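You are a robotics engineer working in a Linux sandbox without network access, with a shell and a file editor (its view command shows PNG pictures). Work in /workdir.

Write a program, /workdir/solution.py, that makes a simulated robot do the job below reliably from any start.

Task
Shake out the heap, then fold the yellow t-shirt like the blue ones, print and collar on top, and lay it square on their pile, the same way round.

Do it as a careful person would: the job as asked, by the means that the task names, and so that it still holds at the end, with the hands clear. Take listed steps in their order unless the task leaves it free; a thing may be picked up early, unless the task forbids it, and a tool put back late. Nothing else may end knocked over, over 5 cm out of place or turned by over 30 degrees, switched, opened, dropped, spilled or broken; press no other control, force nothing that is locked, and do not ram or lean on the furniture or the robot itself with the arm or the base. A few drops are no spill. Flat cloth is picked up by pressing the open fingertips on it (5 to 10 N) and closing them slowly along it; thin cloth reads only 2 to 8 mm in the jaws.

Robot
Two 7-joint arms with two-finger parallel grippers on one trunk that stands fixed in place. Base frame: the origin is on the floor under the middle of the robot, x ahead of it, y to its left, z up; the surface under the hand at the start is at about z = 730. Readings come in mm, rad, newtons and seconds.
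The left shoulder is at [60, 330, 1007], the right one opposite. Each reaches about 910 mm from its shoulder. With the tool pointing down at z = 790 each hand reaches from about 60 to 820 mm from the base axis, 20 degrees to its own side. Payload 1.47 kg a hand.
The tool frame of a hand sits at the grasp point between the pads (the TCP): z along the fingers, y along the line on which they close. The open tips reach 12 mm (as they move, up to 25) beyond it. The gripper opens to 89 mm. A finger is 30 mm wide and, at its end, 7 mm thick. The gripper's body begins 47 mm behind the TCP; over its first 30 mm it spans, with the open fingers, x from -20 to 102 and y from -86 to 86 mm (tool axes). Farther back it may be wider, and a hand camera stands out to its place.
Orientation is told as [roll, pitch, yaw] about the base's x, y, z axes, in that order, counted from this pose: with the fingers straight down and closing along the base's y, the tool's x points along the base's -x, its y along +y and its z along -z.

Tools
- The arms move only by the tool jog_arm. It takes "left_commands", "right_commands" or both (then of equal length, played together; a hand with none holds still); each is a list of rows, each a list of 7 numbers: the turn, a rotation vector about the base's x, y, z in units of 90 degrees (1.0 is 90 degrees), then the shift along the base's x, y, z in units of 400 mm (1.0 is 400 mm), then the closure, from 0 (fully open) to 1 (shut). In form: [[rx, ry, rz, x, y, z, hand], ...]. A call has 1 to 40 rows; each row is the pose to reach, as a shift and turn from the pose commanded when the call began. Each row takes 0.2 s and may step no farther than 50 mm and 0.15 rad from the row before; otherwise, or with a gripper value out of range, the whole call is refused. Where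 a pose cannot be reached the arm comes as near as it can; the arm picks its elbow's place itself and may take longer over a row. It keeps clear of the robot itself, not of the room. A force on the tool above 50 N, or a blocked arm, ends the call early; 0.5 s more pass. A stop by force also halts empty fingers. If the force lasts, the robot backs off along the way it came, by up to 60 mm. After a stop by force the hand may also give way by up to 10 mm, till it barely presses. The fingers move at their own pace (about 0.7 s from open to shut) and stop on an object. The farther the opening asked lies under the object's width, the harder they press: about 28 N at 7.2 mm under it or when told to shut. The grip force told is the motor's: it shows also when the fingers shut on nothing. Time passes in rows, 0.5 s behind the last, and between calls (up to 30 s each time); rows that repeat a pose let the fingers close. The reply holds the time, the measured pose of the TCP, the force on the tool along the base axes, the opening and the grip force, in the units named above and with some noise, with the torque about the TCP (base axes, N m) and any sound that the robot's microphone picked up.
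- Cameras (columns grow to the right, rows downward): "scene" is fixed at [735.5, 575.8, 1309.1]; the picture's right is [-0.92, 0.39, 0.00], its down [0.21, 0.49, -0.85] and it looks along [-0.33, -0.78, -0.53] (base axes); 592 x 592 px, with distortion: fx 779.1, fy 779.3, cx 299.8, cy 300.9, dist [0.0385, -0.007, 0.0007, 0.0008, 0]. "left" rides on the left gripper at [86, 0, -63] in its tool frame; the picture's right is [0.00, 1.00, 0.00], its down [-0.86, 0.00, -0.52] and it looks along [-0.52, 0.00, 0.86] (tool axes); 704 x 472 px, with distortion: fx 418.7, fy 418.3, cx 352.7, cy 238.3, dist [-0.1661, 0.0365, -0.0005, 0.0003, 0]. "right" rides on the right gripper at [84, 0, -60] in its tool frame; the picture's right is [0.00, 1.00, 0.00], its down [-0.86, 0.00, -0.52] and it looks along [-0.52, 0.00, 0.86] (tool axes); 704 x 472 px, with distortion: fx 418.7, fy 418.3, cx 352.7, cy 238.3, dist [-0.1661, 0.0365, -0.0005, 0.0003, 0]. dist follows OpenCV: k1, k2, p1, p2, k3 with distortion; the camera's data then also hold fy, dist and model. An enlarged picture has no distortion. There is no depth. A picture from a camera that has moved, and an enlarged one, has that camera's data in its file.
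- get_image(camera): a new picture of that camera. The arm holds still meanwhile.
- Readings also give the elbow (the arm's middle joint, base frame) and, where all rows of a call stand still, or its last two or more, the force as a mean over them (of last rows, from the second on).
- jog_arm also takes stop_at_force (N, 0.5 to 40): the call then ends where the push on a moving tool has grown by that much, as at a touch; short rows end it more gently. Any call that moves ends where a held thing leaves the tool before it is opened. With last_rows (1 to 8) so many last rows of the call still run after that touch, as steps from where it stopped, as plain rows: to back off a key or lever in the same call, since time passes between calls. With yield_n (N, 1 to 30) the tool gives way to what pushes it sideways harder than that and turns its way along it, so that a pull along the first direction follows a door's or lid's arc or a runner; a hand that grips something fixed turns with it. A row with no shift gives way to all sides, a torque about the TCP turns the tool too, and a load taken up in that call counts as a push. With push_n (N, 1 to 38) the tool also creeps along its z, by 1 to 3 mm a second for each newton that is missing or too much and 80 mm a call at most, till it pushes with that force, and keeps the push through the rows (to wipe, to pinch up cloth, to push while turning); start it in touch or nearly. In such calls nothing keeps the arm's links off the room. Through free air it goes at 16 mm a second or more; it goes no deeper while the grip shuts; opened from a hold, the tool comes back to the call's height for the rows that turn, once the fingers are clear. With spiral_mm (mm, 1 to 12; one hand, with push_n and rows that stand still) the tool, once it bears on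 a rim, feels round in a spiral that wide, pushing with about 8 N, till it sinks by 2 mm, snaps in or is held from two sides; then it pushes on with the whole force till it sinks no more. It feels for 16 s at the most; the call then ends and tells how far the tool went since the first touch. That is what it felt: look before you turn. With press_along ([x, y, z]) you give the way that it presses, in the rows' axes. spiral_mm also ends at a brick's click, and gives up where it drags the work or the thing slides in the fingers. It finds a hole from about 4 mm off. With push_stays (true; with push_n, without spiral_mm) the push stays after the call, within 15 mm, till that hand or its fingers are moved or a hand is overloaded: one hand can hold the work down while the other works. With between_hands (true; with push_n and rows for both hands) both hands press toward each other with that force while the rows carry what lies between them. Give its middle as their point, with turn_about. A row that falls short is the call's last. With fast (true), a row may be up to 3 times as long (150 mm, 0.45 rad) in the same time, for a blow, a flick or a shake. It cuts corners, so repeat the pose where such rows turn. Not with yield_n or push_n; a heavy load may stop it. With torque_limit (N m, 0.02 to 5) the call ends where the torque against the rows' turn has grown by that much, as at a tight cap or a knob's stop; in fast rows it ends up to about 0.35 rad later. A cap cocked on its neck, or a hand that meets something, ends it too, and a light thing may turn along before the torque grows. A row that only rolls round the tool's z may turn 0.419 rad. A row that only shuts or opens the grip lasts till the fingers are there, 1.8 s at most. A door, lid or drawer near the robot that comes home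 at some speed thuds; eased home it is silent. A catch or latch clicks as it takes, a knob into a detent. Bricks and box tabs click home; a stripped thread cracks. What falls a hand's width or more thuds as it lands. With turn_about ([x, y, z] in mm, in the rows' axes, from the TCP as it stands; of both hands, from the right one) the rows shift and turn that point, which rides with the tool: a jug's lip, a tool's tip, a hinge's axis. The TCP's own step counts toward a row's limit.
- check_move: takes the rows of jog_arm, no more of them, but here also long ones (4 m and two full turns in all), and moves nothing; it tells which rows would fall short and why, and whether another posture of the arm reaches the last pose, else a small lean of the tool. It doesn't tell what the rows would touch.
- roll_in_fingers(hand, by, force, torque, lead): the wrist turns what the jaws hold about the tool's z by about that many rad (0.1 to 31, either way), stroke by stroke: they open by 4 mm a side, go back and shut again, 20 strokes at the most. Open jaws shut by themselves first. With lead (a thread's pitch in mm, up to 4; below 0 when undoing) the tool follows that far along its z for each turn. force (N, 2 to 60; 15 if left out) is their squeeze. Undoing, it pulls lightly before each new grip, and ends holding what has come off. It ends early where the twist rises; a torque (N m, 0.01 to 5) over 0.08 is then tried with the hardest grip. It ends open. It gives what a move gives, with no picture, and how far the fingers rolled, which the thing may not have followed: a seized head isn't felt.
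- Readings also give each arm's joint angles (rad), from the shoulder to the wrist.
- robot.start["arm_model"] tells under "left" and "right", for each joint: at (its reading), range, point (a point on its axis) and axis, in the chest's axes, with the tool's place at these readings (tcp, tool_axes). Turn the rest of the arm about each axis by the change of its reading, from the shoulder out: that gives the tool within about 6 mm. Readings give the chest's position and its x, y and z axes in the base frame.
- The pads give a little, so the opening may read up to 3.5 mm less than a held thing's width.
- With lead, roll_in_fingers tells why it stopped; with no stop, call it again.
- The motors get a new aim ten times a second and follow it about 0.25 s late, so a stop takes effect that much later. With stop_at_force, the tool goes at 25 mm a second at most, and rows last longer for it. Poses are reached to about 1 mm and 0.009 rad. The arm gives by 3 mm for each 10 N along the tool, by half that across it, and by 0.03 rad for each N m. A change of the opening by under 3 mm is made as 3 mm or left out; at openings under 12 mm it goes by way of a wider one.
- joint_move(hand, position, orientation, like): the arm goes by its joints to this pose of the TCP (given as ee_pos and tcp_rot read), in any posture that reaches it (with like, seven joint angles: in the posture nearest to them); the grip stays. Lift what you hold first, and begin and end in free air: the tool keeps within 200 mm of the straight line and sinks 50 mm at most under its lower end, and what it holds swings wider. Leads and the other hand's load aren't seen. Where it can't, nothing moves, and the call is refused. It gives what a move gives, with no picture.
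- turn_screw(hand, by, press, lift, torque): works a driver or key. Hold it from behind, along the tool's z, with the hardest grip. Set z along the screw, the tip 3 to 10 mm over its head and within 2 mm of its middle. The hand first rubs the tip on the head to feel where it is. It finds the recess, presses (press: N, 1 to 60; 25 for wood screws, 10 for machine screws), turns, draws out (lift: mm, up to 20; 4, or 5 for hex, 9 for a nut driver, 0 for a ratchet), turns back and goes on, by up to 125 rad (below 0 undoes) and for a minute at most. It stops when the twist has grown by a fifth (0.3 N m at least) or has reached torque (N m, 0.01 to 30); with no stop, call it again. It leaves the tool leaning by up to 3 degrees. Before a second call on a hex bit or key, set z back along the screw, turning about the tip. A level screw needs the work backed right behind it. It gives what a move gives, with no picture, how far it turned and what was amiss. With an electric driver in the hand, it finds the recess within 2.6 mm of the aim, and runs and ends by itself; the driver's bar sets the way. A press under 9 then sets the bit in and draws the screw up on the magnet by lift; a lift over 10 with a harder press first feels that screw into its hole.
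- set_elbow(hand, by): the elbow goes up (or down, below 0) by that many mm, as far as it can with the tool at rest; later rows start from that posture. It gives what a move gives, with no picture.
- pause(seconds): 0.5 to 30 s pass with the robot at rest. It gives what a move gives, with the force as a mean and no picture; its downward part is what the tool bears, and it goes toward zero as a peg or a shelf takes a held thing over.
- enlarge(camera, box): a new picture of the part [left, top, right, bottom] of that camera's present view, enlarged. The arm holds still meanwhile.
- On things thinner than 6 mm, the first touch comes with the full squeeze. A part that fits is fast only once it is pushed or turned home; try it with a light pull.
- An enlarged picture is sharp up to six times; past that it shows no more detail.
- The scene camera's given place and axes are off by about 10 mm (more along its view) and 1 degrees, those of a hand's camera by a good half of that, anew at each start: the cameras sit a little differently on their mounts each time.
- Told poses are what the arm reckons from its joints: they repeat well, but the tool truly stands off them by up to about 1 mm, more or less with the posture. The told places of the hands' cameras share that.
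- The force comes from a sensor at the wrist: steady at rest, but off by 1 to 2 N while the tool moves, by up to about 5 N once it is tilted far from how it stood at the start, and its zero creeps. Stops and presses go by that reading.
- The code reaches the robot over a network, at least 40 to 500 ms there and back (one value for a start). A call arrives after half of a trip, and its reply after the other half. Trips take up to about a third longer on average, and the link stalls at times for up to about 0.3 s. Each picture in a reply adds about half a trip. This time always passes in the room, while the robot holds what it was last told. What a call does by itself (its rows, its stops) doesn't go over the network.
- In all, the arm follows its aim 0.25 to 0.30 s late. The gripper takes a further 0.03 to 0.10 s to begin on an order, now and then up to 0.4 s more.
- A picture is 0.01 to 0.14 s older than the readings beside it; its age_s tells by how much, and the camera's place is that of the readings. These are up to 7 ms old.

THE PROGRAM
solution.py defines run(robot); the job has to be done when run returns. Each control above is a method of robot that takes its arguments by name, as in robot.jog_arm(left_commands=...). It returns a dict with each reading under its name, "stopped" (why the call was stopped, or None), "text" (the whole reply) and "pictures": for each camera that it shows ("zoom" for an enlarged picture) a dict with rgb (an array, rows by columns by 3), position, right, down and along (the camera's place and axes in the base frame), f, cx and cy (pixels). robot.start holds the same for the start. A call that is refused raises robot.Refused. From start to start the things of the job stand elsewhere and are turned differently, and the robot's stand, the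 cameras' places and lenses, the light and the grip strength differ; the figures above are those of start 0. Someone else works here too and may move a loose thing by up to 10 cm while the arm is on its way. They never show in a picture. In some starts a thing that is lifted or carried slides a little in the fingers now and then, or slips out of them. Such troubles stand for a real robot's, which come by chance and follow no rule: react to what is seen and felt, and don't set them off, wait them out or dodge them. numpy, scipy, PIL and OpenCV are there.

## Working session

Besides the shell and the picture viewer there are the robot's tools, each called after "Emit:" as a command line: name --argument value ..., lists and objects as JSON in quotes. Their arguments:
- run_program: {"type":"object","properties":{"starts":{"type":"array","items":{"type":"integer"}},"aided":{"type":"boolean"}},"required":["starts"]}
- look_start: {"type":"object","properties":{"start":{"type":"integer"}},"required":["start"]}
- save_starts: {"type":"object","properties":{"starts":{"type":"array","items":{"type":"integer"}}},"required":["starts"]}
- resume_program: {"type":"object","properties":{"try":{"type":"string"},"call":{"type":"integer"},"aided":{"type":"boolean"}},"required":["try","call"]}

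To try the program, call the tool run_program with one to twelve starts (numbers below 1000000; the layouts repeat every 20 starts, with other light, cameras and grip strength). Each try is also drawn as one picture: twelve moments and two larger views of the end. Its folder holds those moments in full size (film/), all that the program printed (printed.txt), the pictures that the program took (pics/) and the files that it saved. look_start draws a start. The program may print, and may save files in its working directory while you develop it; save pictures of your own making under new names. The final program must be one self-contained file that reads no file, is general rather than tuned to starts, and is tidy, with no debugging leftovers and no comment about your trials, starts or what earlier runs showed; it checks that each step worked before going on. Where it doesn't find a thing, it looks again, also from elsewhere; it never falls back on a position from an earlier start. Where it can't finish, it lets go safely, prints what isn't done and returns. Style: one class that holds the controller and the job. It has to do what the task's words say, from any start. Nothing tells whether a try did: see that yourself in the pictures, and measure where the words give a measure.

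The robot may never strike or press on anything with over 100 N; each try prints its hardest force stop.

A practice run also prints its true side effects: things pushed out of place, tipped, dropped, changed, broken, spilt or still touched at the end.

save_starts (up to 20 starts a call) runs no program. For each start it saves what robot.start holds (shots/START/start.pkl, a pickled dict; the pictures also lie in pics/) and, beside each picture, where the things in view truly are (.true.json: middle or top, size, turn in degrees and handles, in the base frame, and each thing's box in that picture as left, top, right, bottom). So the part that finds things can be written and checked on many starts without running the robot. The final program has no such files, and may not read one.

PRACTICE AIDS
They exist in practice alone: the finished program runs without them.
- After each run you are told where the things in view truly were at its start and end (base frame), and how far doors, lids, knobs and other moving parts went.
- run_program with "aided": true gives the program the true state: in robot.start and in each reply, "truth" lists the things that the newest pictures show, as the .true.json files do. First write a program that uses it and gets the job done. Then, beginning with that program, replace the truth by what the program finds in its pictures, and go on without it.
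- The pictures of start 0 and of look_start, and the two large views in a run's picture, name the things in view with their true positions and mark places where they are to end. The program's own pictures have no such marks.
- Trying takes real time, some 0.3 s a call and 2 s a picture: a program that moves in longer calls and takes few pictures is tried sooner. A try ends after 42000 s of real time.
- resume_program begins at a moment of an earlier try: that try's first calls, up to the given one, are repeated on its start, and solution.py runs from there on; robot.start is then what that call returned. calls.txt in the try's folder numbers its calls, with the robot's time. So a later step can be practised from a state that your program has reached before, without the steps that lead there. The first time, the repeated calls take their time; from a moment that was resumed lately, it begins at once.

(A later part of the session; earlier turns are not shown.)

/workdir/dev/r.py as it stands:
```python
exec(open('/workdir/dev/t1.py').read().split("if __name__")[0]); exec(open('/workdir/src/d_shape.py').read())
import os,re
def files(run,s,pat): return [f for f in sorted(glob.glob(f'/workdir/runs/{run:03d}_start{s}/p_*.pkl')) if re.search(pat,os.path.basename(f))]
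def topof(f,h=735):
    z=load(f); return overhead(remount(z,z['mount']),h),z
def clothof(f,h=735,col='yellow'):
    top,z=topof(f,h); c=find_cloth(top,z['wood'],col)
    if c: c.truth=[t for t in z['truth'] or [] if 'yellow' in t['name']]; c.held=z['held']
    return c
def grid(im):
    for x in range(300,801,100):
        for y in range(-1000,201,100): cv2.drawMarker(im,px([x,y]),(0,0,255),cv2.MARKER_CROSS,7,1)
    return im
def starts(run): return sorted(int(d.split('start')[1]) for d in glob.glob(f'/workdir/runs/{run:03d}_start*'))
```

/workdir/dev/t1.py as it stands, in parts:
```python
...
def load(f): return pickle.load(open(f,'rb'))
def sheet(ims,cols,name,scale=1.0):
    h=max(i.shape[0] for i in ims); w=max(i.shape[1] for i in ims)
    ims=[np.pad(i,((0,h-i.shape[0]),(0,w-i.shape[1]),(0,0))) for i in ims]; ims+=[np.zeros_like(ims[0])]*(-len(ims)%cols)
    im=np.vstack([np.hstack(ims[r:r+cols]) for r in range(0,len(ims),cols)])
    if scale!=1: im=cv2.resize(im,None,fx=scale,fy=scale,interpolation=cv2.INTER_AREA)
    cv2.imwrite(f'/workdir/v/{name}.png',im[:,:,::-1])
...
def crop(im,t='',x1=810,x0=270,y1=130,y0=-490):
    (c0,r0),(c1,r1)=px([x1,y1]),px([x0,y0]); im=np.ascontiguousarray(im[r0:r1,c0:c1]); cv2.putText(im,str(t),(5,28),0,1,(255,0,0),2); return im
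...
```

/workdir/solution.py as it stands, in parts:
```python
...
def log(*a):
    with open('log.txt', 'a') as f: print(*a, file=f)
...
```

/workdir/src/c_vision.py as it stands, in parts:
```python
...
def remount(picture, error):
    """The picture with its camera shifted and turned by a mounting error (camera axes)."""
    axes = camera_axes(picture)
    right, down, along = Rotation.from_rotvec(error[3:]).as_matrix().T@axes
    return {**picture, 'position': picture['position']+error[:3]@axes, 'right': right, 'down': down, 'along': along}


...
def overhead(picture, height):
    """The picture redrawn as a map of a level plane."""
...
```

View /workdir/v/a.png

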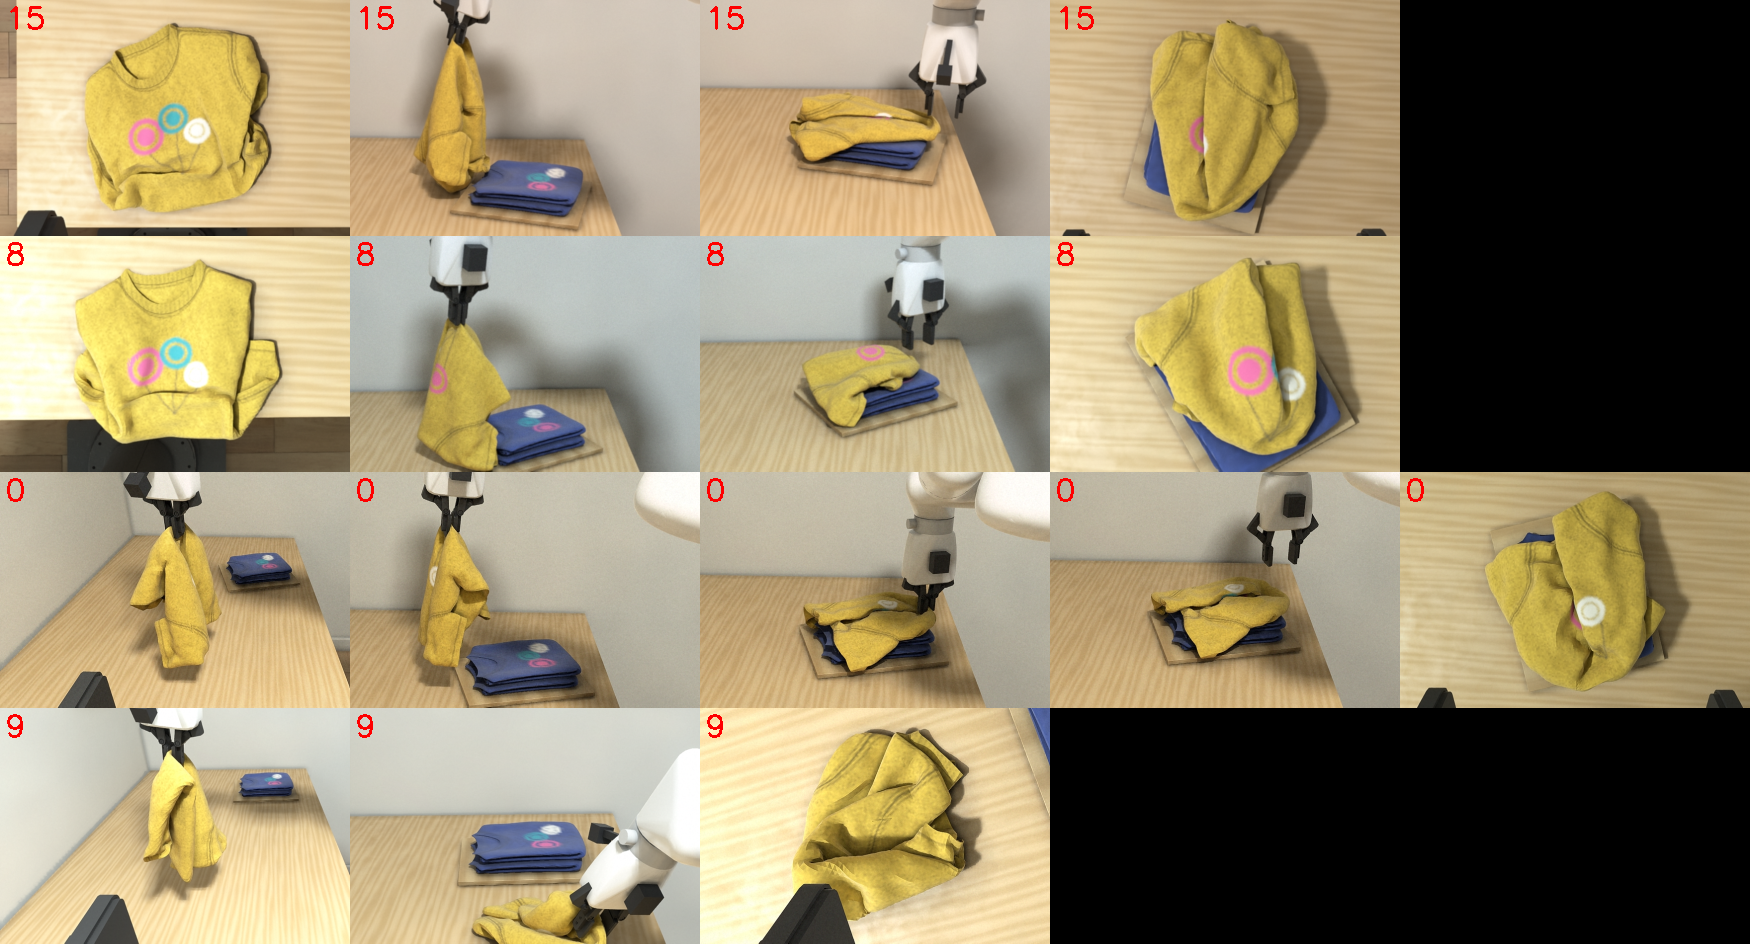

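```bash
cd /workdir; cat dev/e4.py | head -80; for s in 0 1 2 3 4 5; do echo == $s; ls runs/006_start$s | head -20 | tr '\n' ' '; echo; cat runs/006_start$s/log.txt runs/006_start$s/printed.txt 2>/dev/null | cut -c1-230 | tail -n 14; done
```

```text
CENTRES = {(521,-155):0,(538,-153):1,(515,-162):2,(516,-151):3,(523,-148):4,(509,-159):5,(528,-148):6,(515,-151):7,(516,-171):8,(515,-178):9,(542,-161):10,(533,-172):12,(533,-150):13,(532,-181):14,(518,-173):15,(531,-174):16,(531,-156):17,(513,-153):18,(539,-154):19}
def things(g, name, y=-640):
    g.move(right=[g.pose('right')+[0,0,80,0,0,0], view_pose(500, y, 1250, 0, 31)], step=100, hold=1)
    r = g.robot.get_image(camera='right')
    pickle.dump({**r['pictures']['right'], 'truth': r['truth'], 'mount': g.mount}, open(f'p_{g.npic:02d}_{name}.pkl', 'wb')); g.npic += 1
    T = [t for t in r['truth'] if 'yellow' not in t['name']]
    log('THINGS', name, [(t['centre'], t['yaw']) for t in T])
    B = [t for t in T if 'board' in t['name']][0]
    return np.array(B['centre'][:2]), B['yaw']+90, T

def run(robot):
    g = Rig(robot)
    t = [t for t in robot.start['truth'] if 'yellow' in t['name']][0]
    k = CENTRES[min(CENTRES, key=lambda c: np.hypot(c[0]-t['centre'][0], c[1]-t['centre'][1]))]
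    g.jmove('right', P(450, -450, 1100), [0.2, -0.3, 0, 2.0, 0, 1.3, 0.2])
    c, a, T = things(g, 'before')
    u = np.array([np.cos(np.radians(a)), np.sin(np.radians(a))]); v = np.array([-u[1], u[0]])
    var = k % 3
    log('variant', var)
    up = lambda p, dz: p+[0, 0, dz, 0, 0, 0]
    shift = np.array([0, 200, 0, 0, 0, 0.])
    if var == 0:
        p = within_reach('right', P(*(c+30*v), 795, 180+a-90))
        g.move(right=[G(up(p, 80), .1), up(p, 5)], step=100)
        g.move(right=up(p, -25), step=8, stop_at_force=4, tag='touch')
        p = g.pose('right')
        g.move(right=[p]*4+[p+shift], step=15, push_n=10, tag='drag')
    elif var == 1:
        p = within_reach('right', P(*(c+(110+8)*v), 750, 180+a-90))
        g.move(right=[G(up(p, 100), .1), up(p, 5)], step=100)
        g.move(right=up(p, -25), step=8, stop_at_force=4, tag='touch')
        p = g.pose('right')
        g.move(right=[p]*4+[p+shift], step=15, push_n=15, tag='drag')
    else:
        p = within_reach('right', P(*(c-(110+25)*v), 736, 180+a-90))
        p[2] = 731+15*np.sin(np.radians(np.linalg.norm(p[4:6])))+45*np.sin(np.radians(abs(p[4:6]@u)))
        log(p)
        g.move(right=[G(up(p, 130), .3), up(p, 30)], step=100)
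        g.move(right=[p, p+shift], step=15, tag='drag')
    c2, a2, T = things(g, 'pulled', -560)
    u = np.array([np.cos(np.radians(a2)), np.sin(np.radians(a2))]); v = np.array([-u[1], u[0]])
    p = P(*(c2+(110+25)*v), 729, 180+a2-90)
    v0 = np.array([-np.sin(np.radians(a)), np.cos(np.radians(a))])
    q = P(*(c+(110+15)*v0), 729, 180+a-90)
    g.move(right=[G(up(p, 130), .1), up(p, 30)], step=100)
    g.move(right=[p, q], step=15, tag='push')
    g.move(right=q+np.r_[20*v0, 20, 0, 0, 0])
    things(g, 'back')
== 0
calls.txt film film.png log.txt p_00_before.pkl p_01_pulled.pkl p_02_back.pkl pics printed.txt solution.py 
[5.2 real 17] jog  n=5 right R [ 470.7 -639.8 1132.9  179.9   31.    -0.5] w88.8 F[-0.3, -0.1, 0.2] q[ 0.  -0.3 -0.7  1.9  0.2  1.  -0.8]
THINGS before [([478.0, -712.0, 772.0], -75.0), ([488.0, -699.0, 750.0], -77.0), ([482.0, -706.0, 735.0], -76.0)]
variant 0
[7.4 real 25] jog  n=7 right R [ 474.6 -677.3  800.3  104.1   -0.5    0.2] w81.3 F[-0.1, -0.5, 0.3] q[-0.1  0.5 -0.7  1.9  0.4  0.9  0.4]
[9.5 real 32] jog touch n=4 right R [ 474.5 -675.9  772.9  104.    -0.3    0.2] w81.3 F[-0.4, -0.3, 0.9] q[-0.1  0.6 -0.6  1.9  0.5  0.8  0.3] stopped in row 4 (right hand): the force on the tool changed by as much as was asked; t
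[13.8 real 62] jog drag n=18 right R [ 476.6 -479.2  761.5  103.9    0.1   -0.3] w81.9 F[0.1, -3.8, 6.8] q[ 0.3  0.3 -0.7  2.3  0.3  0.6  0.8]
[16.2 real 73] jog  n=8 right R [ 468.6 -557.7 1129.3  180.2   30.4   -0.4] w81.3 F[-0.1, 0.2, 0.2] q[ 0.5 -0.7 -0.8  2.1 -0.3  1.  -0.2]
   off right [-2.3  2.3 -4.1  0.2 -0.6 -0.4]
THINGS pulled [([477.0, -514.0, 768.0], -75.0), ([488.0, -507.0, 747.0], -77.0), ([482.0, -706.0, 735.0], -76.0)]
[19.0 real 84] jog  n=7 right R [ 450.8 -576.2  764.   103.7    0.4   -0.5] w82.9 F[-0.5, 0.1, 19.9] q[ 0.2  0.4 -0.8  2.3  0.5  0.6  0.4]
[20.2 real 90] jog push n=3 right R [ 452.  -578.2  763.4  103.2   -0.1   -1.8] w83.2 F[-4.1, 5.8, 19.0] q[ 0.3  0.4 -0.8  2.3  0.5  0.6  0.5] stops so far: 1, the hardest at 54 N stopped in row 3 (right hand): the force on the to
[21.6 real 99] jog  n=1 right R [ 450.7 -577.4  763.8  103.2    1.1   -1.4] w79.5 F[-8.3, -4.7, 45.2] q[ 0.3  0.4 -0.8  2.3  0.5  0.6  0.4] stops so far: 1, the hardest at 54 N
[22.9 real 105] jog  n=8 right R [ 449.9 -574.2  859.5  113.8    3.8    0.7] w0.0 F[-0.2, 0.1, 0.5] q[ 0.4  0.1 -0.9  2.3  0.1  0.8  0.5] stops so far: 1, the hardest at 54 N stopped in row 2 (right hand): the held thing left the 
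THINGS back [([475.0, -508.0, 767.0], -75.0), ([486.0, -501.0, 746.0], -77.0), ([482.0, -706.0, 735.0], -76.0)]
== 1
calls.txt film film.png log.txt p_00_before.pkl p_01_pulled.pkl pics printed.txt solution.py 
[15.6 real 60] jog  n=7 right R [ 470.1 -561.8 1131.6  180.1   31.2    0. ] w72.8 F[-0.1, 0.6, 0.1] q[ 0.1 -0.5 -0.6  2.1 -0.   1.  -0.5]
THINGS pulled [([520.0, -748.0, 772.0], -67.0), ([528.0, -741.0, 750.0], -69.0)]
Traceback (most recent call last):
  File "solution.py", line 310, in run
    c2, a2, T = things(g, 'pulled', -560)
                ~~~~~~^^^^^^^^^^^^^^^^^^^
  File "solution.py", line 278, in things
    B = [t for t in T if 'board' in t['name']][0]
        ~~~~~~~~~~~~~~~~~~~~~~~~~~~~~~~~~~~~~~^^^
IndexError: list index out of range
== 2
calls.txt film film.png log.txt p_00_before.pkl p_01_pulled.pkl p_02_back.pkl pics printed.txt solution.py 
[3.3 real 11] jmove right R [ 450.2 -449.9 1099.6  180.    -0.    -0.1] w88.8 F[0.2, 0.1, -0.1] q[ 0.1 -0.2 -0.4  1.8 -0.1  1.5 -0.2]
[5.2 real 16] jog  n=5 right R [ 470.2 -640.4 1134.   179.9   30.9   -0. ] w88.8 F[0.2, 0.2, -0.2] q[ 0.  -0.3 -0.7  1.9  0.2  1.  -0.8]
THINGS before [([505.0, -743.0, 772.0], -93.0), ([515.0, -743.0, 750.0], -95.0), ([511.0, -739.0, 735.0], -94.0)]
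variant 2
[ 501.6 -873.7  732.6   86.     1.2   -1.5]
[8.7 real 26] jog  n=9 right R [ 501.3 -873.8  763.9   85.8    1.5   -1.7] w62.8 F[0.2, 0.2, -0.2] q[-0.5  1.2 -0.8  1.   0.8  1.2  0.4]
[12.6 real 44] jog drag n=16 right R [ 501.6 -674.3  734.5   85.8    1.5   -1.8] w62.8 F[0.0, -3.0, 1.1] q[ 0.1  0.8 -0.9  1.9  0.8  0.8  0.5]
[15.8 real 55] jog  n=9 right R [ 471.1 -559.7 1133.8  180.    31.1   -0. ] w62.8 F[0.3, 0.2, 0.1] q[ 0.5 -0.7 -0.8  2.1 -0.3  1.  -0.2]
THINGS pulled [([506.0, -553.0, 772.0], -93.0), ([516.0, -554.0, 750.0], -96.0), ([511.0, -549.0, 735.0], -94.0)]
[18.9 real 65] jog  n=8 right R [ 520.2 -414.1  759.4   85.8   -0.1    0.1] w80.8 F[-0.1, 0.1, 0.0] q[ 0.4  0.4 -0.5  2.2  0.3  0.6  1.2]
[22.8 real 84] jog push n=16 right R [ 519.9 -613.8  728.9   85.9   -0.1    0.2] w80.8 F[-0.2, 3.8, 1.2] q[-0.1  0.6 -0.5  1.9  0.4  0.7  0.8]
[23.8 real 87] jog  n=1 right R [ 521.2 -594.1  749.3   86.     0.2   -0. ] w80.8 F[0.0, 0.4, -0.1] q[-0.   0.6 -0.5  2.   0.4  0.7  0.8]
[26.3 real 94] jog  n=9 right R [ 470.9 -639.7 1133.5  180.1   31.1   -0.1] w80.8 F[0.3, 0.2, -0.1] q[-0.  -0.3 -0.7  1.9  0.2  1.  -0.8]
THINGS back [([505.0, -743.0, 772.0], -93.0), ([515.0, -743.0, 750.0], -96.0), ([510.0, -739.0, 735.0], -94.0)]
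== 3
calls.txt film film.png log.txt p_00_before.pkl p_01_pulled.pkl p_02_back.pkl pics printed.txt solution.py 
[6.0 real 18] jog  n=5 right R [ 471.3 -640.  1133.7  180.    31.1   -0.3] w89.0 F[0.4, 0.3, -0.1] q[ 0.  -0.3 -0.7  1.9  0.2  1.  -0.8]
THINGS before [([486.0, -712.0, 772.0], -107.0), ([495.0, -710.0, 750.0], -110.0), ([492.0, -709.0, 735.0], -109.0)]
variant 0
[9.7 real 29] jog  n=9 right R [ 502.2 -681.4  800.8   71.     0.2   -0.3] w80.0 F[0.2, -0.1, 0.0] q[-0.1  0.6 -0.7  1.8  0.5  0.9  0.9]
[12.0 real 38] jog touch n=4 right R [ 502.1 -681.5  772.8   71.     0.1   -0.2] w80.0 F[-0.2, 0.5, 0.2] q[-0.1  0.6 -0.7  1.8  0.5  0.8  0.9] stopped in row 4 (right hand): the force on the tool changed by as much as was asked; t
[16.4 real 68] jog drag n=18 right R [ 504.8 -484.6  762.1   70.7    0.7   -0.8] w80.0 F[0.7, -3.6, 6.9] q[ 0.4  0.4 -0.7  2.2  0.4  0.6  1.3]
[20.0 real 81] jog  n=10 right R [ 468.1 -556.5 1127.3  180.1   30.4   -0.8] w78.7 F[0.1, 0.1, -0.2] q[ 0.6 -0.7 -0.8  2.1 -0.5  1.1 -0.2]
   off right [-2.9  3.5 -6.1  0.1 -0.6 -0.8]
THINGS pulled [([487.0, -514.0, 767.0], -107.0), ([496.0, -515.0, 747.0], -110.0), ([492.0, -709.0, 735.0], -109.0)]
[23.0 real 93] jog  n=9 right R [ 537.3 -580.3  763.4   71.    -0.4    0.1] w83.2 F[1.4, -0.2, 17.2] q[ 0.3  0.7 -0.9  1.9  0.7  0.9  1. ]
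[24.3 real 100] jog push n=3 right R [ 539.  -581.7  762.5   70.5   -2.    -0.5] w82.9 F[-3.9, 4.7, 16.1] q[ 0.3  0.7 -0.9  1.9  0.7  0.9  1. ] stops so far: 1, the hardest at 52 N stopped in row 3 (right hand): the force on the t
[25.6 real 108] jog  n=1 right R [ 538.5 -581.7  767.3   70.2   -0.7   -1.1] w68.8 F[-11.3, 1.7, 46.7] q[ 0.3  0.7 -0.9  1.9  0.7  0.9  1. ] stops so far: 1, the hardest at 52 N
[27.4 real 119] jog  n=10 right R [ 534.8 -587.4  864.9   76.9    1.2   -1.2] w0.0 F[-0.5, 0.0, 0.2] q[ 0.4  0.5 -1.   1.9  0.5  1.   1. ] stops so far: 1, the hardest at 52 N stopped in row 2 (right hand): the held thing left the
THINGS back [([493.0, -517.0, 767.0], -108.0), ([502.0, -518.0, 746.0], -110.0), ([492.0, -709.0, 735.0], -109.0)]
== 4
calls.txt film film.png log.txt p_00_before.pkl p_01_pulled.pkl pics printed.txt solution.py 
[14.0 real 49] jog  n=7 right R [ 471.3 -561.  1133.6  180.1   30.7    0.2] w79.5 F[0.6, -0.2, -0.2] q[ 0.1 -0.5 -0.6  2.1  0.   1.  -0.5]
THINGS pulled [([527.0, -725.0, 772.0], -69.0), ([535.0, -717.0, 750.0], -71.0)]
Traceback (most recent call last):
  File "solution.py", line 310, in run
    c2, a2, T = things(g, 'pulled', -560)
                ~~~~~~^^^^^^^^^^^^^^^^^^^
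  File "solution.py", line 278, in things
    B = [t for t in T if 'board' in t['name']][0]
        ~~~~~~~~~~~~~~~~~~~~~~~~~~~~~~~~~~~~~~^^^
IndexError: list index out of range
== 5
calls.txt film film.png log.txt p_00_before.pkl p_01_pulled.pkl p_02_back.pkl pics printed.txt solution.py 
[3.5 real 12] jmove right R [ 450.4 -450.4 1100.1  180.     0.2   -0.1] w88.7 F[0.1, 0.2, 0.1] q[ 0.2 -0.2 -0.4  1.8 -0.1  1.5 -0.2]
[5.7 real 17] jog  n=5 right R [ 470.2 -640.1 1133.7  180.1   30.7    0.1] w88.7 F[-0.8, -0.2, -0.1] q[ 0.1 -0.3 -0.7  1.9  0.2  1.1 -0.8]
THINGS before [([477.0, -803.0, 772.0], -114.0), ([486.0, -798.0, 750.0], -117.0), ([484.0, -801.0, 735.0], -116.0)]
variant 2
[ 424.8 -922.3  731.    64.     0.     0. ]
[10.3 real 30] jog  n=10 right R [ 425.6 -921.9  762.1   64.1    1.1   -1.6] w62.9 F[-0.2, -0.1, 0.2] q[-0.6  1.1 -0.8  1.1  0.8  1.2  0.7]
[14.7 real 48] jog drag n=17 right R [ 425.1 -722.3  732.6   63.8    0.     0. ] w62.9 F[-0.7, -2.3, -0.3] q[-0.   0.8 -0.9  1.9  0.8  0.9  0.7]
[18.4 real 62] jog  n=10 right R [ 470.7 -560.4 1133.7  179.9   30.9    0.1] w62.9 F[-0.7, -0.4, 0.2] q[ 0.5 -0.7 -0.8  2.1 -0.4  1.1 -0.2]
THINGS pulled [([505.0, -621.0, 772.0], -128.0), ([512.0, -621.0, 750.0], -130.0), ([512.0, -621.0, 735.0], -129.0)]
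[23.0 real 74] jog  n=10 right R [ 597.4 -516.   760.5   51.     0.2   -0. ] w80.0 F[0.3, 0.1, 0.6] q[ 0.3  0.7 -0.8  1.8  0.6  0.9  1.5]
[27.0 real 93] jog push n=15 right R [ 538.9 -688.2  731.4   63.9   -0.     0.2] w80.4 F[0.8, 2.0, 2.9] q[-0.1  0.9 -0.7  1.6  0.7  0.9  1. ]
[28.2 real 99] jog  n=1 right R [ 545.5 -671.5  749.1   63.8    0.1    0.2] w80.0 F[-0.3, -0.1, -0.2] q[-0.   0.8 -0.7  1.7  0.6  0.9  1. ]
[32.0 real 109] jog  n=10 right R [ 471.2 -639.1 1133.1  180.    30.8    0.4] w80.0 F[-0.7, -0.4, 0.0] q[ 0.1 -0.3 -0.8  1.9  0.2  1.  -0.7]
THINGS back [([452.0, -771.0, 772.0], -126.0), ([460.0, -771.0, 750.0], -128.0), ([477.0, -720.0, 735.0], -128.0)]
```

```bash
cd /workdir; cat > dev/p1.py <<'E'
exec(open('/workdir/dev/r.py').read())
ims=[]
for s in starts(7):
    f=files(7,s,'zoom_find_pile')[-1]; z=load(f)
    t=z['truth']
    if s==0: print(t)
    b=[x for x in t if 'board' in x['name']]; p=max([x for x in t if 'blue' in x['name']],key=lambda x:x['centre'][2])
    print(s,[(x['centre'],x.get('yaw')) for x in b],p['centre'],p.get('yaw'))
    top=overhead(remount(z,z['mount']),740); c=p['centre']
    ims.append(crop(top,s,c[0]+190,c[0]-190,c[1]+190,c[1]-190))
sheet(ims,4,'a',1.2)
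E
python3 dev/p1.py
```

```text
[{'name': 'yellow t-shirt', 'centre': [521.0, -155.0, 758.0], 'corners': [[431.0, -221.0, 741.0], [568.0, -272.0, 737.0], [596.0, -89.0, 768.0], [514.0, -35.0, 742.0]], 'top_z': 803.0, 'own_corners': [[490.0, -97.0, 732.0], [448.0, -178.0, 732.0], [449.0, -219.0, 731.0], [549.0, -66.0, 731.0]], 'lies_open': 0.21, 'neck': [575.0, -241.0, 732.0]}, {'name': 'folded blue t-shirt', 'centre': [478.0, -712.0, 772.0], 'size': [189.0, 229.0, 21.0], 'yaw': -75.0, 'tilt': 0, 'foot_top_z': [761.0, 782.0]}, {'name': 'folded blue t-shirt', 'centre': [488.0, -699.0, 750.0], 'size': [189.0, 229.0, 21.0], 'yaw': -77.0, 'tilt': 0, 'foot_top_z': [738.0, 763.0]}, {'name': 'shirt board', 'centre': [482.0, -706.0, 735.0], 'size': [220.0, 260.0, 10.0], 'yaw': -76.0, 'tilt': 0, 'foot_top_z': [730.0, 740.0]}]
0 [([482.0, -706.0, 735.0], -76.0)] [478.0, -712.0, 772.0] -75.0
1 [([523.0, -741.0, 735.0], -68.0)] [520.0, -748.0, 772.0] -67.0
2 [([511.0, -739.0, 735.0], -94.0)] [505.0, -743.0, 772.0] -93.0
3 [([492.0, -709.0, 735.0], -109.0)] [486.0, -712.0, 772.0] -107.0
4 [([530.0, -719.0, 735.0], -70.0)] [527.0, -725.0, 772.0] -69.0
5 [([484.0, -801.0, 735.0], -116.0)] [477.0, -803.0, 772.0] -114.0
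6 [([516.0, -765.0, 735.0], -95.0)] [511.0, -769.0, 772.0] -94.0
8 [([513.0, -771.0, 735.0], -61.0)] [510.0, -778.0, 772.0] -60.0
9 [([503.0, -849.0, 735.0], -88.0)] [498.0, -854.0, 772.0] -87.0
12 [([454.0, -734.0, 735.0], -83.0)] [449.0, -740.0, 772.0] -82.0
15 [([464.0, -749.0, 735.0], -105.0)] [458.0, -753.0, 772.0] -104.0
17 [([531.0, -770.0, 735.0], -92.0)] [526.0, -775.0, 772.0] -90.0
```

View /workdir/v/a.png

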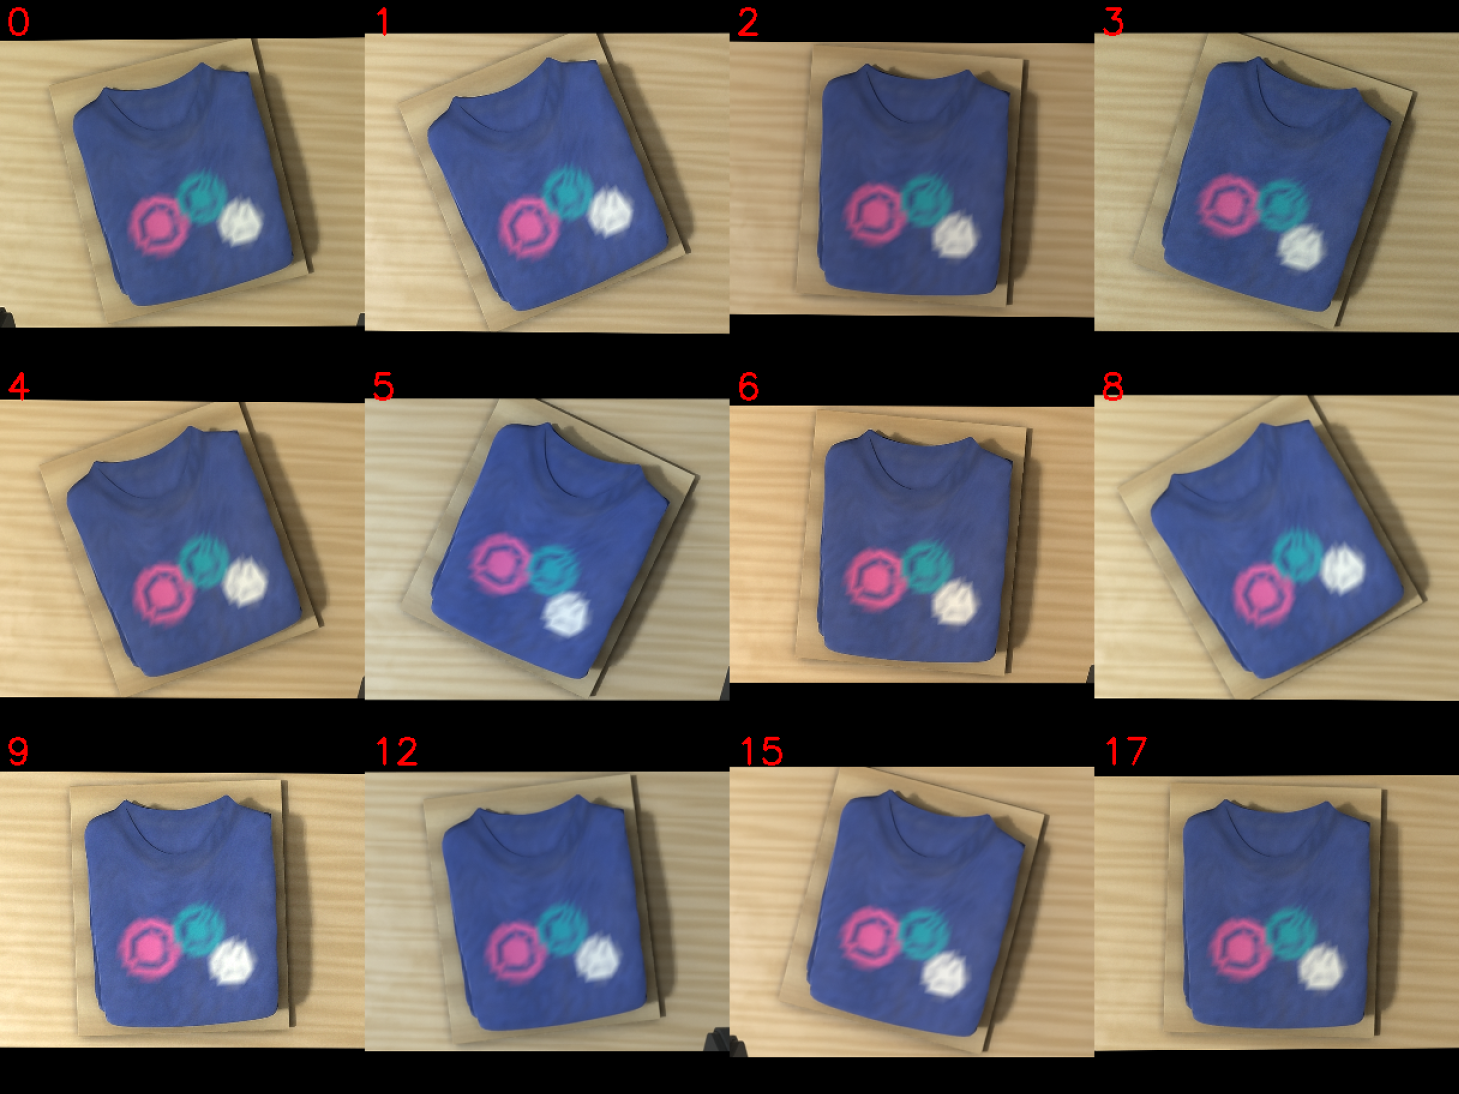

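```bash
cd /workdir; for s in 1 4; do cut -c1-420 runs/006_start$s/log.txt; done; sed -n 1,200p runs/006_start1/solution.py | grep -n "TIP\|def P\|def G\|def tip" | head -20; python3 - <<'E'
import pickle,glob
import numpy as np
for s in (0,9,3):
    t=open(f'/workdir/runs/007_start{s}/log.txt').read().split('\n')
    for l in t:
        if ' jog pinch' in l: print(l[:260])
    print()
E
```

```text
[3.4 real 13] jmove right R [ 450.4 -450.3 1100.3  179.8    0.     0.1] w88.8 F[0.0, 0.1, 0.1] q[ 0.1 -0.2 -0.4  1.8 -0.1  1.5 -0.2]
[5.2 real 18] jog  n=5 right R [ 469.9 -640.1 1133.8  180.    30.7   -0.3] w88.8 F[-0.3, 0.3, -0.5] q[ 0.  -0.3 -0.7  1.9  0.2  1.  -0.8]
THINGS before [([520.0, -748.0, 772.0], -67.0), ([528.0, -741.0, 750.0], -69.0), ([523.0, -741.0, 735.0], -68.0)]
variant 1
[8.3 real 28] jog  n=6 right R [ 478.8 -631.7  755.8  112.3   -0.1   -0.2] w80.3 F[0.2, 0.1, -0.2] q[-0.1  0.5 -0.6  2.   0.4  0.7  0.3]
[10.4 real 35] jog touch n=4 right R [ 479.7 -632.5  734.3  112.2    0.2   -0.5] w72.4 F[1.0, 1.1, 4.8] q[-0.1  0.6 -0.5  2.   0.4  0.7  0.3] stopped in row 4 (right hand): the force on the tool changed by as much as was asked; the commanded pose now lies on the row's line, as far along as the tool got
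[12.7 real 50] jog drag n=18 right R [ 479.9 -615.8  729.9  112.4   -0.3   -0.1] w72.8 F[0.8, 0.8, -1.0] q[-0.1  0.5 -0.5  2.1  0.4  0.6  0.3] stopped in row 7 (right hand): the held thing left the tool; the commanded pose is now the measured one
[15.6 real 60] jog  n=7 right R [ 470.1 -561.8 1131.6  180.1   31.2    0. ] w72.8 F[-0.1, 0.6, 0.1] q[ 0.1 -0.5 -0.6  2.1 -0.   1.  -0.5]
THINGS pulled [([520.0, -748.0, 772.0], -67.0), ([528.0, -741.0, 750.0], -69.0)]
[3.4 real 11] jmove right R [ 449.9 -449.8 1100.3  180.2    0.1    0.2] w88.8 F[0.0, 0.1, 0.3] q[ 0.2 -0.2 -0.4  1.8 -0.1  1.5 -0.2]
[5.9 real 17] jog  n=5 right R [ 472.2 -638.7 1133.   179.8   30.9   -0.2] w88.8 F[0.8, -0.2, -0.6] q[ 0.1 -0.3 -0.7  1.9  0.2  1.  -0.7]
THINGS before [([527.0, -725.0, 772.0], -69.0), ([535.0, -717.0, 750.0], -71.0), ([530.0, -719.0, 735.0], -70.0)]
variant 1
[8.3 real 25] jog  n=6 right R [ 490.9 -608.6  756.1  109.7   -0.3    0.2] w79.5 F[1.0, -0.7, 0.6] q[-0.1  0.5 -0.5  2.   0.4  0.7  0.4]
[10.3 real 32] jog touch n=4 right R [ 490.9 -607.2  732.2  109.9   -0.2    0.2] w79.5 F[-0.2, -0.2, 1.0] q[-0.1  0.5 -0.5  2.1  0.4  0.6  0.4] stopped in row 4 (right hand): the force on the tool changed by as much as was asked; the commanded pose now lies on the row's line, as far along as the tool got
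[11.8 real 40] jog drag n=18 right R [ 491.2 -607.5  732.3  109.8   -0.    -0.4] w79.5 F[0.2, 0.4, 0.7] q[-0.1  0.5 -0.5  2.1  0.4  0.6  0.4] stopped in row 4 (right hand): the held thing left the tool; the commanded pose is now the measured one
[14.0 real 49] jog  n=7 right R [ 471.3 -561.  1133.6  180.1   30.7    0.2] w79.5 F[0.6, -0.2, -0.2] q[ 0.1 -0.5 -0.6  2.1  0.   1.  -0.5]
THINGS pulled [([527.0, -725.0, 772.0], -69.0), ([535.0, -717.0, 750.0], -71.0)]
9:TIP = 24.
14:def P(x, y, z, yaw=180, lx=0, ly=0):
17:def PL(x, y, z, az=0, lean=0):
20:def G(p, g):
27:    return p[:3]+rot_of(p).apply([0, 0, TIP])
31:    p[:3] = np.array([x, y, z])-rot_of(p).apply([-85, 0, 61+TIP])
65:        return np.r_[s.r[h+'_ee_pos']+TIP*d, yaw, l]
91:                n = max(n, int(np.ceil((np.linalg.norm(d[:3])+TIP*np.radians(np.linalg.norm(d[4:6])))/steps[k]-1e-6)), int(np.ceil(ang/(0.003*max(steps[k], 45)))))
[34.4 real 190] jog pinch n=8 R [ 565.7 -252.3  798.7] w32.0 F[-0.3, -0.3, 0.4] q[ 0.1  0.4  0.   2.1 -0.   0.7 -1.5]
[41.0 real 671] jog pinch n=5 R [ 566.5 -250.9  758.3] w6.7 F[-1.7, -0.3, 8.1] q[ 0.1  0.5  0.   2.1 -0.   0.6 -1.5]
[54.4 real 1006] jog pinch n=11 L [ 546.6 -148.5  799.9] w32.0 F[0.0, 0.1, -0.4] q[ 0.6  1.   0.3  1.1 -0.3  1.1 -0.7] R [ 392.6 -450.7  799.6] w31.7 F[-0.1, 0.0, 0.6] q[-0.1 -0.1 -0.3  2.7 -0.   0.5 -0.2]
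[61.2 real 1515] jog pinch n=5 L [ 547.5 -148.9  757.6] w4.8 F[-0.1, -0.2, 6.2] q[ 0.6  1.   0.3  1.1 -0.3  1.  -0.7] R [ 395.9 -452.5  758. ] w4.5 F[0.3, -0.7, 9.0] q[-0.1  0.1 -0.3  2.7  0.1  0.4 -0.3]
[78.1 real 2266] jog pinch n=9 L [341.6   2.7 798.6] w32.0 F[-0.1, 0.4, -0.3] q[ 0.3  0.2  0.5  2.4 -0.2  0.6  0. ] R [ 528.  -242.2  799.1] w32.0 F[-0.3, -0.1, 0.0] q[ 0.1  0.3  0.1  2.2 -0.1  0.6  0.1]
[84.7 real 2645] jog pinch n=5 L [343.3   2.6 757.8] w4.5 F[-0.9, -0.3, 8.0] q[ 0.4  0.3  0.5  2.4 -0.3  0.5  0.1] R [ 531.  -240.9  757.2] w4.0 F[-1.2, -0.5, 6.1] q[ 0.1  0.4  0.1  2.2 -0.1  0.5  0.1]
[101.3 real 3291] jog pinch n=7 L [ 637.1 -120.3  799.6] w32.3 F[-0.6, 0.3, -1.4] q[ 0.4  1.1  0.7  1.  -0.9  1.1  1.3] R [ 347.1 -358.1  798.7] w31.7 F[0.5, -0.1, 0.4] q[ 0.3 -0.3 -0.4  2.9 -0.2  0.5 -0.9]
[108.0 real 3760] jog pinch n=5 L [ 638.4 -119.2  760. ] w2.9 F[-0.3, -0.2, 2.5] q[ 0.4  1.2  0.6  1.  -1.   1.1  1.4] R [ 349.9 -356.8  758.6] w7.2 F[-0.7, 2.3, 11.2] q[ 0.3 -0.1 -0.4  2.9 -0.1  0.3 -1. ]
[128.4 real 4403] jog pinch n=7 L [623.7 -52.2 799.3] w32.3 F[-0.1, 0.3, 0.1] q[ 0.1  1.2  1.   1.1 -1.   1.3  1.7] R [ 600.7 -336.2  799.5] w32.3 F[-0.1, 0.1, 0.5] q[-0.1  0.5  0.1  1.9 -0.1  0.7  0.9]
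[130.7 real 4493] jog pinch n=5 L [624.2 -52.  757.4] w1.6 F[-0.1, -0.2, 5.6] q[ 0.1  1.2  1.   1.1 -1.   1.2  1.7] R [ 603.6 -334.9  757.4] w2.9 F[0.9, 0.8, 5.1] q[-0.1  0.6  0.1  1.9 -0.1  0.6  0.9]
[147.6 real 4808] jog pinch n=14 L [ 342.2 -280.9  802.7] w32.0 F[0.2, 0.1, -0.3] q[ 0.3  1.6  1.7  1.3 -1.4  1.3 -0.8] R [ 607.3 -380.6  799.7] w31.7 F[-0.2, -0.2, 0.2] q[-0.1  0.5 -0.   1.9  0.   0.7  1.3]
[154.2 real 5110] jog pinch n=5 L [ 342.7 -282.   762.8] w3.2 F[-0.7, 0.9, 6.6] q[ 0.3  1.7  1.6  1.3 -1.4  1.3 -0.9] R [ 609.8 -381.1  758.8] w3.5 F[0.3, -0.3, 7.6] q[-0.1  0.6 -0.   1.9  0.   0.7  1.2]
[165.2 real 5298] jog pinch n=12 L [656.6  24.8 799.7] w32.0 F[-0.1, 0.3, 0.1] q[-0.2  1.5  1.5  1.1 -1.5  1.6 -0.9] R [362.3 -15.  799.1] w32.0 F[0.1, -0.2, 1.0] q[ 0.8  0.2  0.   2.4 -0.   0.6 -1.4]
[171.8 real 5514] jog pinch n=5 L [657.6  25.6 757.4] w4.5 F[0.1, 0.3, 5.9] q[-0.2  1.5  1.5  1.1 -1.5  1.5 -0.9] R [363.2 -13.4 758.4] w4.5 F[-1.7, -1.7, 9.0] q[ 0.8  0.3  0.   2.4 -0.   0.5 -1.4]
[181.2 real 5676] jog pinch n=7 L [356.6 -78.8 798.2] w32.3 F[0.1, 0.1, 0.2] q[-0.1  0.8  1.2  2.  -0.9  1.   2.9] R [ 348.  -225.5  803.8] w31.7 F[-0.3, -0.2, 0.3] q[ 1.1 -0.5 -1.1  3.   0.4  0.2 -1.7]
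[188.0 real 5968] jog pinch n=5 L [358.2 -81.1 758.9] w7.2 F[1.4, 0.2, 7.5] q[-0.1  0.9  1.1  2.  -1.   0.9  2.9] R [ 353.  -227.8  761.3] w6.7 F[1.8, -0.2, 11.2] q[ 1.6 -0.5 -1.6  3.   0.5  0.  -1.8]
[200.1 real 6174] jog pinch n=7 R [ 497.7 -181.5  798.6] w39.7 F[-0.2, -0.3, 0.2] q[ 1.5  0.8 -1.3  2.2  1.   1.  -1.6]
[202.4 real 6244] jog pinch n=5 R [ 500.  -182.   758.7] w4.8 F[1.4, -0.8, 8.5] q[ 1.5  0.8 -1.2  2.2  1.1  0.9 -1.7]

[43.8 real 216] jog pinch n=7 L [ 611.5 -117.8  799.4] w31.4 F[-0.6, 0.4, -1.3] q[ 0.6  1.   0.2  1.  -0.5  1.1  1.5] R [ 459.8 -280.8  797.9] w31.8 F[0.2, -0.3, 0.1] q[ 0.2  0.1 -0.1  2.5  0.   0.6 -1. ]
[46.2 real 425] jog pinch n=5 L [ 614.3 -119.6  760.8] w3.7 F[-0.6, 0.0, 1.5] q[ 0.6  1.1  0.2  1.  -0.5  1.   1.5] R [ 461.9 -278.9  759.1] w3.7 F[-1.2, 1.3, 9.5] q[ 0.2  0.2 -0.1  2.5  0.   0.4 -1. ]
[65.3 real 1145] jog pinch n=8 L [ 677.4 -113.2  800.1] w25.9 F[-0.7, 0.7, -0.4] q[ 0.7  1.  -0.   1.1 -0.6  0.8  1.3] R [ 585.8 -366.   798.9] w25.9 F[-0.5, -0.4, -0.2] q[-0.3  0.4  0.3  2.  -0.2  0.7  1. ]
[72.3 real 1555] jog pinch n=5 L [ 677.2 -114.5  761.4] w1.9 F[-1.0, -0.4, 3.5] q[ 0.7  1.1 -0.   1.1 -0.7  0.7  1.4] R [ 587.9 -364.6  757.5] w5.9 F[1.2, 0.3, 5.9] q[-0.3  0.5  0.2  2.  -0.2  0.6  1.1]
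[91.9 real 2187] jog pinch n=14 L [ 336.5 -287.9  802.4] w31.4 F[0.2, -0.6, -0.4] q[ 0.8  0.9  0.3  1.4  0.4  0.9 -1.7] R [ 611.2 -361.1  798.5] w31.8 F[0.1, -0.5, -0.3] q[-0.3  0.5  0.3  1.9 -0.2  0.8  1.4]
[98.8 real 2617] jog pinch n=5 L [ 337.1 -289.1  763.2] w5.2 F[-0.1, -0.3, 6.1] q[ 0.8  0.9  0.3  1.4  0.4  0.8 -1.7] R [ 613.7 -362.3  758.6] w5.2 F[-0.1, -1.4, 6.5] q[-0.3  0.6  0.2  1.9 -0.2  0.7  1.4]
[112.7 real 2840] jog pinch n=12 L [625.6  49.1 796.6] w31.4 F[-0.4, -0.1, -0.1] q[ 0.3  0.7  0.2  1.5 -0.2  0.9 -1.2] R [335.  -28.4 799.8] w31.4 F[-0.2, -0.6, -0.5] q[ 0.5  0.1  0.3  2.5 -0.1  0.6 -1.3]
[119.7 real 3273] jog pinch n=5 L [628.3  46.3 757.4] w4.1 F[-0.8, 0.3, 4.2] q[ 0.3  0.8  0.2  1.5 -0.2  0.9 -1.2] R [334.4 -27.3 757.6] w3.7 F[-1.4, -1.7, 8.5] q[ 0.6  0.2  0.2  2.5 -0.1  0.4 -1.3]
[132.4 real 3744] jog pinch n=12 L [341.5 -82.1 802.2] w31.4 F[0.3, -0.3, 0.1] q[ 1.2  0.3 -0.3  2.3  1.5  0.6 -2.2] R [ 336.2 -222.8  799.4] w31.8 F[-0.3, -0.2, -0.4] q[-0.6 -0.4  1.   2.8  0.6  0.6  1.7]
[139.3 real 4184] jog pinch n=5 L [343.4 -83.8 762. ] w4.4 F[0.6, -0.7, 5.2] q[ 1.1  0.4 -0.3  2.3  1.7  0.6 -2.4] R [ 342.7 -220.1  757.9] w7.0 F[-0.3, -2.8, 19.3] q[-0.8 -0.1  1.3  2.8  0.4  0.3  1.9]

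[36.7 real 159] jog pinch n=9 L [440.5 -62.8 799.1] w32.0 F[-0.1, 0.1, -0.2] q[ 0.6  0.5  0.3  1.9 -0.2  0.8  0.1] R [ 610.9 -188.6  799.2] w32.0 F[0.1, -0.2, 0.3] q[ 0.   0.6  0.2  1.8 -0.2  0.8  0.9]
[39.1 real 340] jog pinch n=5 L [443.7 -63.7 758.9] w3.8 F[1.4, 0.6, 8.0] q[ 0.6  0.6  0.2  1.9 -0.2  0.7  0.2] R [ 613.1 -185.7  759. ] w4.8 F[0.0, 0.8, 7.4] q[ 0.1  0.6  0.2  1.8 -0.2  0.7  0.9]
[60.4 real 1257] jog pinch n=8 L [318.4 -40.9 798.3] w32.0 F[0.1, -0.2, -0.1] q[ 0.2  0.3  0.8  2.3 -0.4  0.6  0.5] R [ 652.1 -295.6  799.8] w32.0 F[0.1, 0.3, 0.3] q[ 0.1  0.6 -0.1  1.7  0.   0.8  0.7]
[67.2 real 1702] jog pinch n=5 L [319.7 -43.2 757.4] w6.1 F[-0.5, -0.8, 5.9] q[ 0.3  0.4  0.7  2.3 -0.5  0.6  0.6] R [ 654.5 -296.1  757.1] w3.5 F[0.2, 0.4, 6.1] q[ 0.1  0.7 -0.1  1.7  0.1  0.8  0.6]
[85.1 real 2423] jog pinch n=7 L [602.  -21.2 800. ] w32.0 F[0.3, -0.2, 0.1] q[-2.2 -0.9  2.6  1.4  0.4  1.   1.2] R [ 624.3 -306.4  799.5] w32.0 F[0.2, -0.3, 0.2] q[ 0.3  0.5 -0.3  1.8  0.2  0.8  0.6]
[91.8 real 2756] jog pinch n=5 L [603.4 -22.7 757.1] w4.8 F[0.2, -1.1, 5.1] q[-2.2 -0.9  2.6  1.4  0.5  1.   1.2] R [ 625.9 -306.8  757. ] w2.6 F[-0.1, 0.7, 5.2] q[ 0.3  0.6 -0.3  1.8  0.2  0.7  0.5]
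[110.8 real 3284] jog pinch n=11 L [429.6  67.7 799. ] w32.0 F[0.3, -0.2, -0.1] q[-0.6  0.7  1.2  2.2 -0.9  0.9 -0.3] R [739.9   2.5 800.8] w32.0 F[0.4, 0.0, -0.1] q[ 0.5  0.9 -0.   1.3  0.2  0.5 -0.4]
[117.7 real 3752] jog pinch n=5 L [433.1  66.1 758.1] w4.8 F[1.7, -0.5, 7.8] q[-0.5  0.7  1.1  2.2 -1.   0.8 -0.3] R [740.8   1.9 760.3] w4.5 F[-0.6, -0.4, 3.4] q[ 0.4  1.  -0.   1.2  0.2  0.5 -0.4]
[130.5 real 4020] jog pinch n=6 L [541.  -99.6 797.7] w31.7 F[0.2, -0.2, 0.3] q[ 0.2  1.   0.8  1.4 -0.7  1.1  0.8] R [ 727.5 -251.3  796.7] w32.0 F[0.1, -0.1, 0.1] q[ 0.3  0.9 -0.3  1.2  0.3  1.1  0.5]
[137.3 real 4373] jog pinch n=5 L [ 543.5 -103.1  759.2] w4.8 F[0.1, -0.3, 7.5] q[ 0.2  1.   0.7  1.4 -0.7  1.   0.8] R [ 730.3 -251.1  757.5] w1.9 F[-0.2, 0.6, 4.1] q[ 0.3  1.  -0.3  1.2  0.3  1.   0.5]
[157.7 real 5319] jog pinch n=7 L [523.6  19.9 798.7] w32.3 F[0.2, -0.2, -0.1] q[-1.9 -0.7  2.4  1.8  0.6  0.9  1. ] R [ 356.5 -360.4  798.6] w32.3 F[0.5, -0.1, 0.2] q[ 1.1 -0.8 -1.4  2.8 -1.1  0.9 -0.7]
[164.6 real 5544] jog pinch n=5 L [523.8  18.6 757.9] w4.8 F[-0.5, 0.1, 5.3] q[-1.9 -0.8  2.4  1.8  0.7  0.8  1. ] R [ 357.8 -360.1  756.7] w4.5 F[-1.8, 0.0, 11.2] q[ 1.3 -0.7 -1.6  2.8 -1.2  0.8 -0.6]
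[182.5 real 6012] jog pinch n=7 L [435.5 103.5 799.1] w32.3 F[0.1, -0.1, 0.0] q[-0.8  1.   1.5  2.3 -1.2  1.2  1.8] R [ 405.3 -149.8  798.6] w31.7 F[0.0, 0.6, -0.4] q[ 1.2  0.1 -0.7  2.5  0.1  0.6 -0.8]
[184.8 real 6091] jog pinch n=5 L [436.2 101.5 757.3] w3.8 F[1.1, -0.3, 6.2] q[-0.7  1.1  1.3  2.3 -1.3  1.1  1.9] R [ 407.  -147.7  757.6] w3.8 F[-2.2, 1.1, 9.5] q[ 1.1  0.2 -0.6  2.5  0.3  0.4 -1. ]
```

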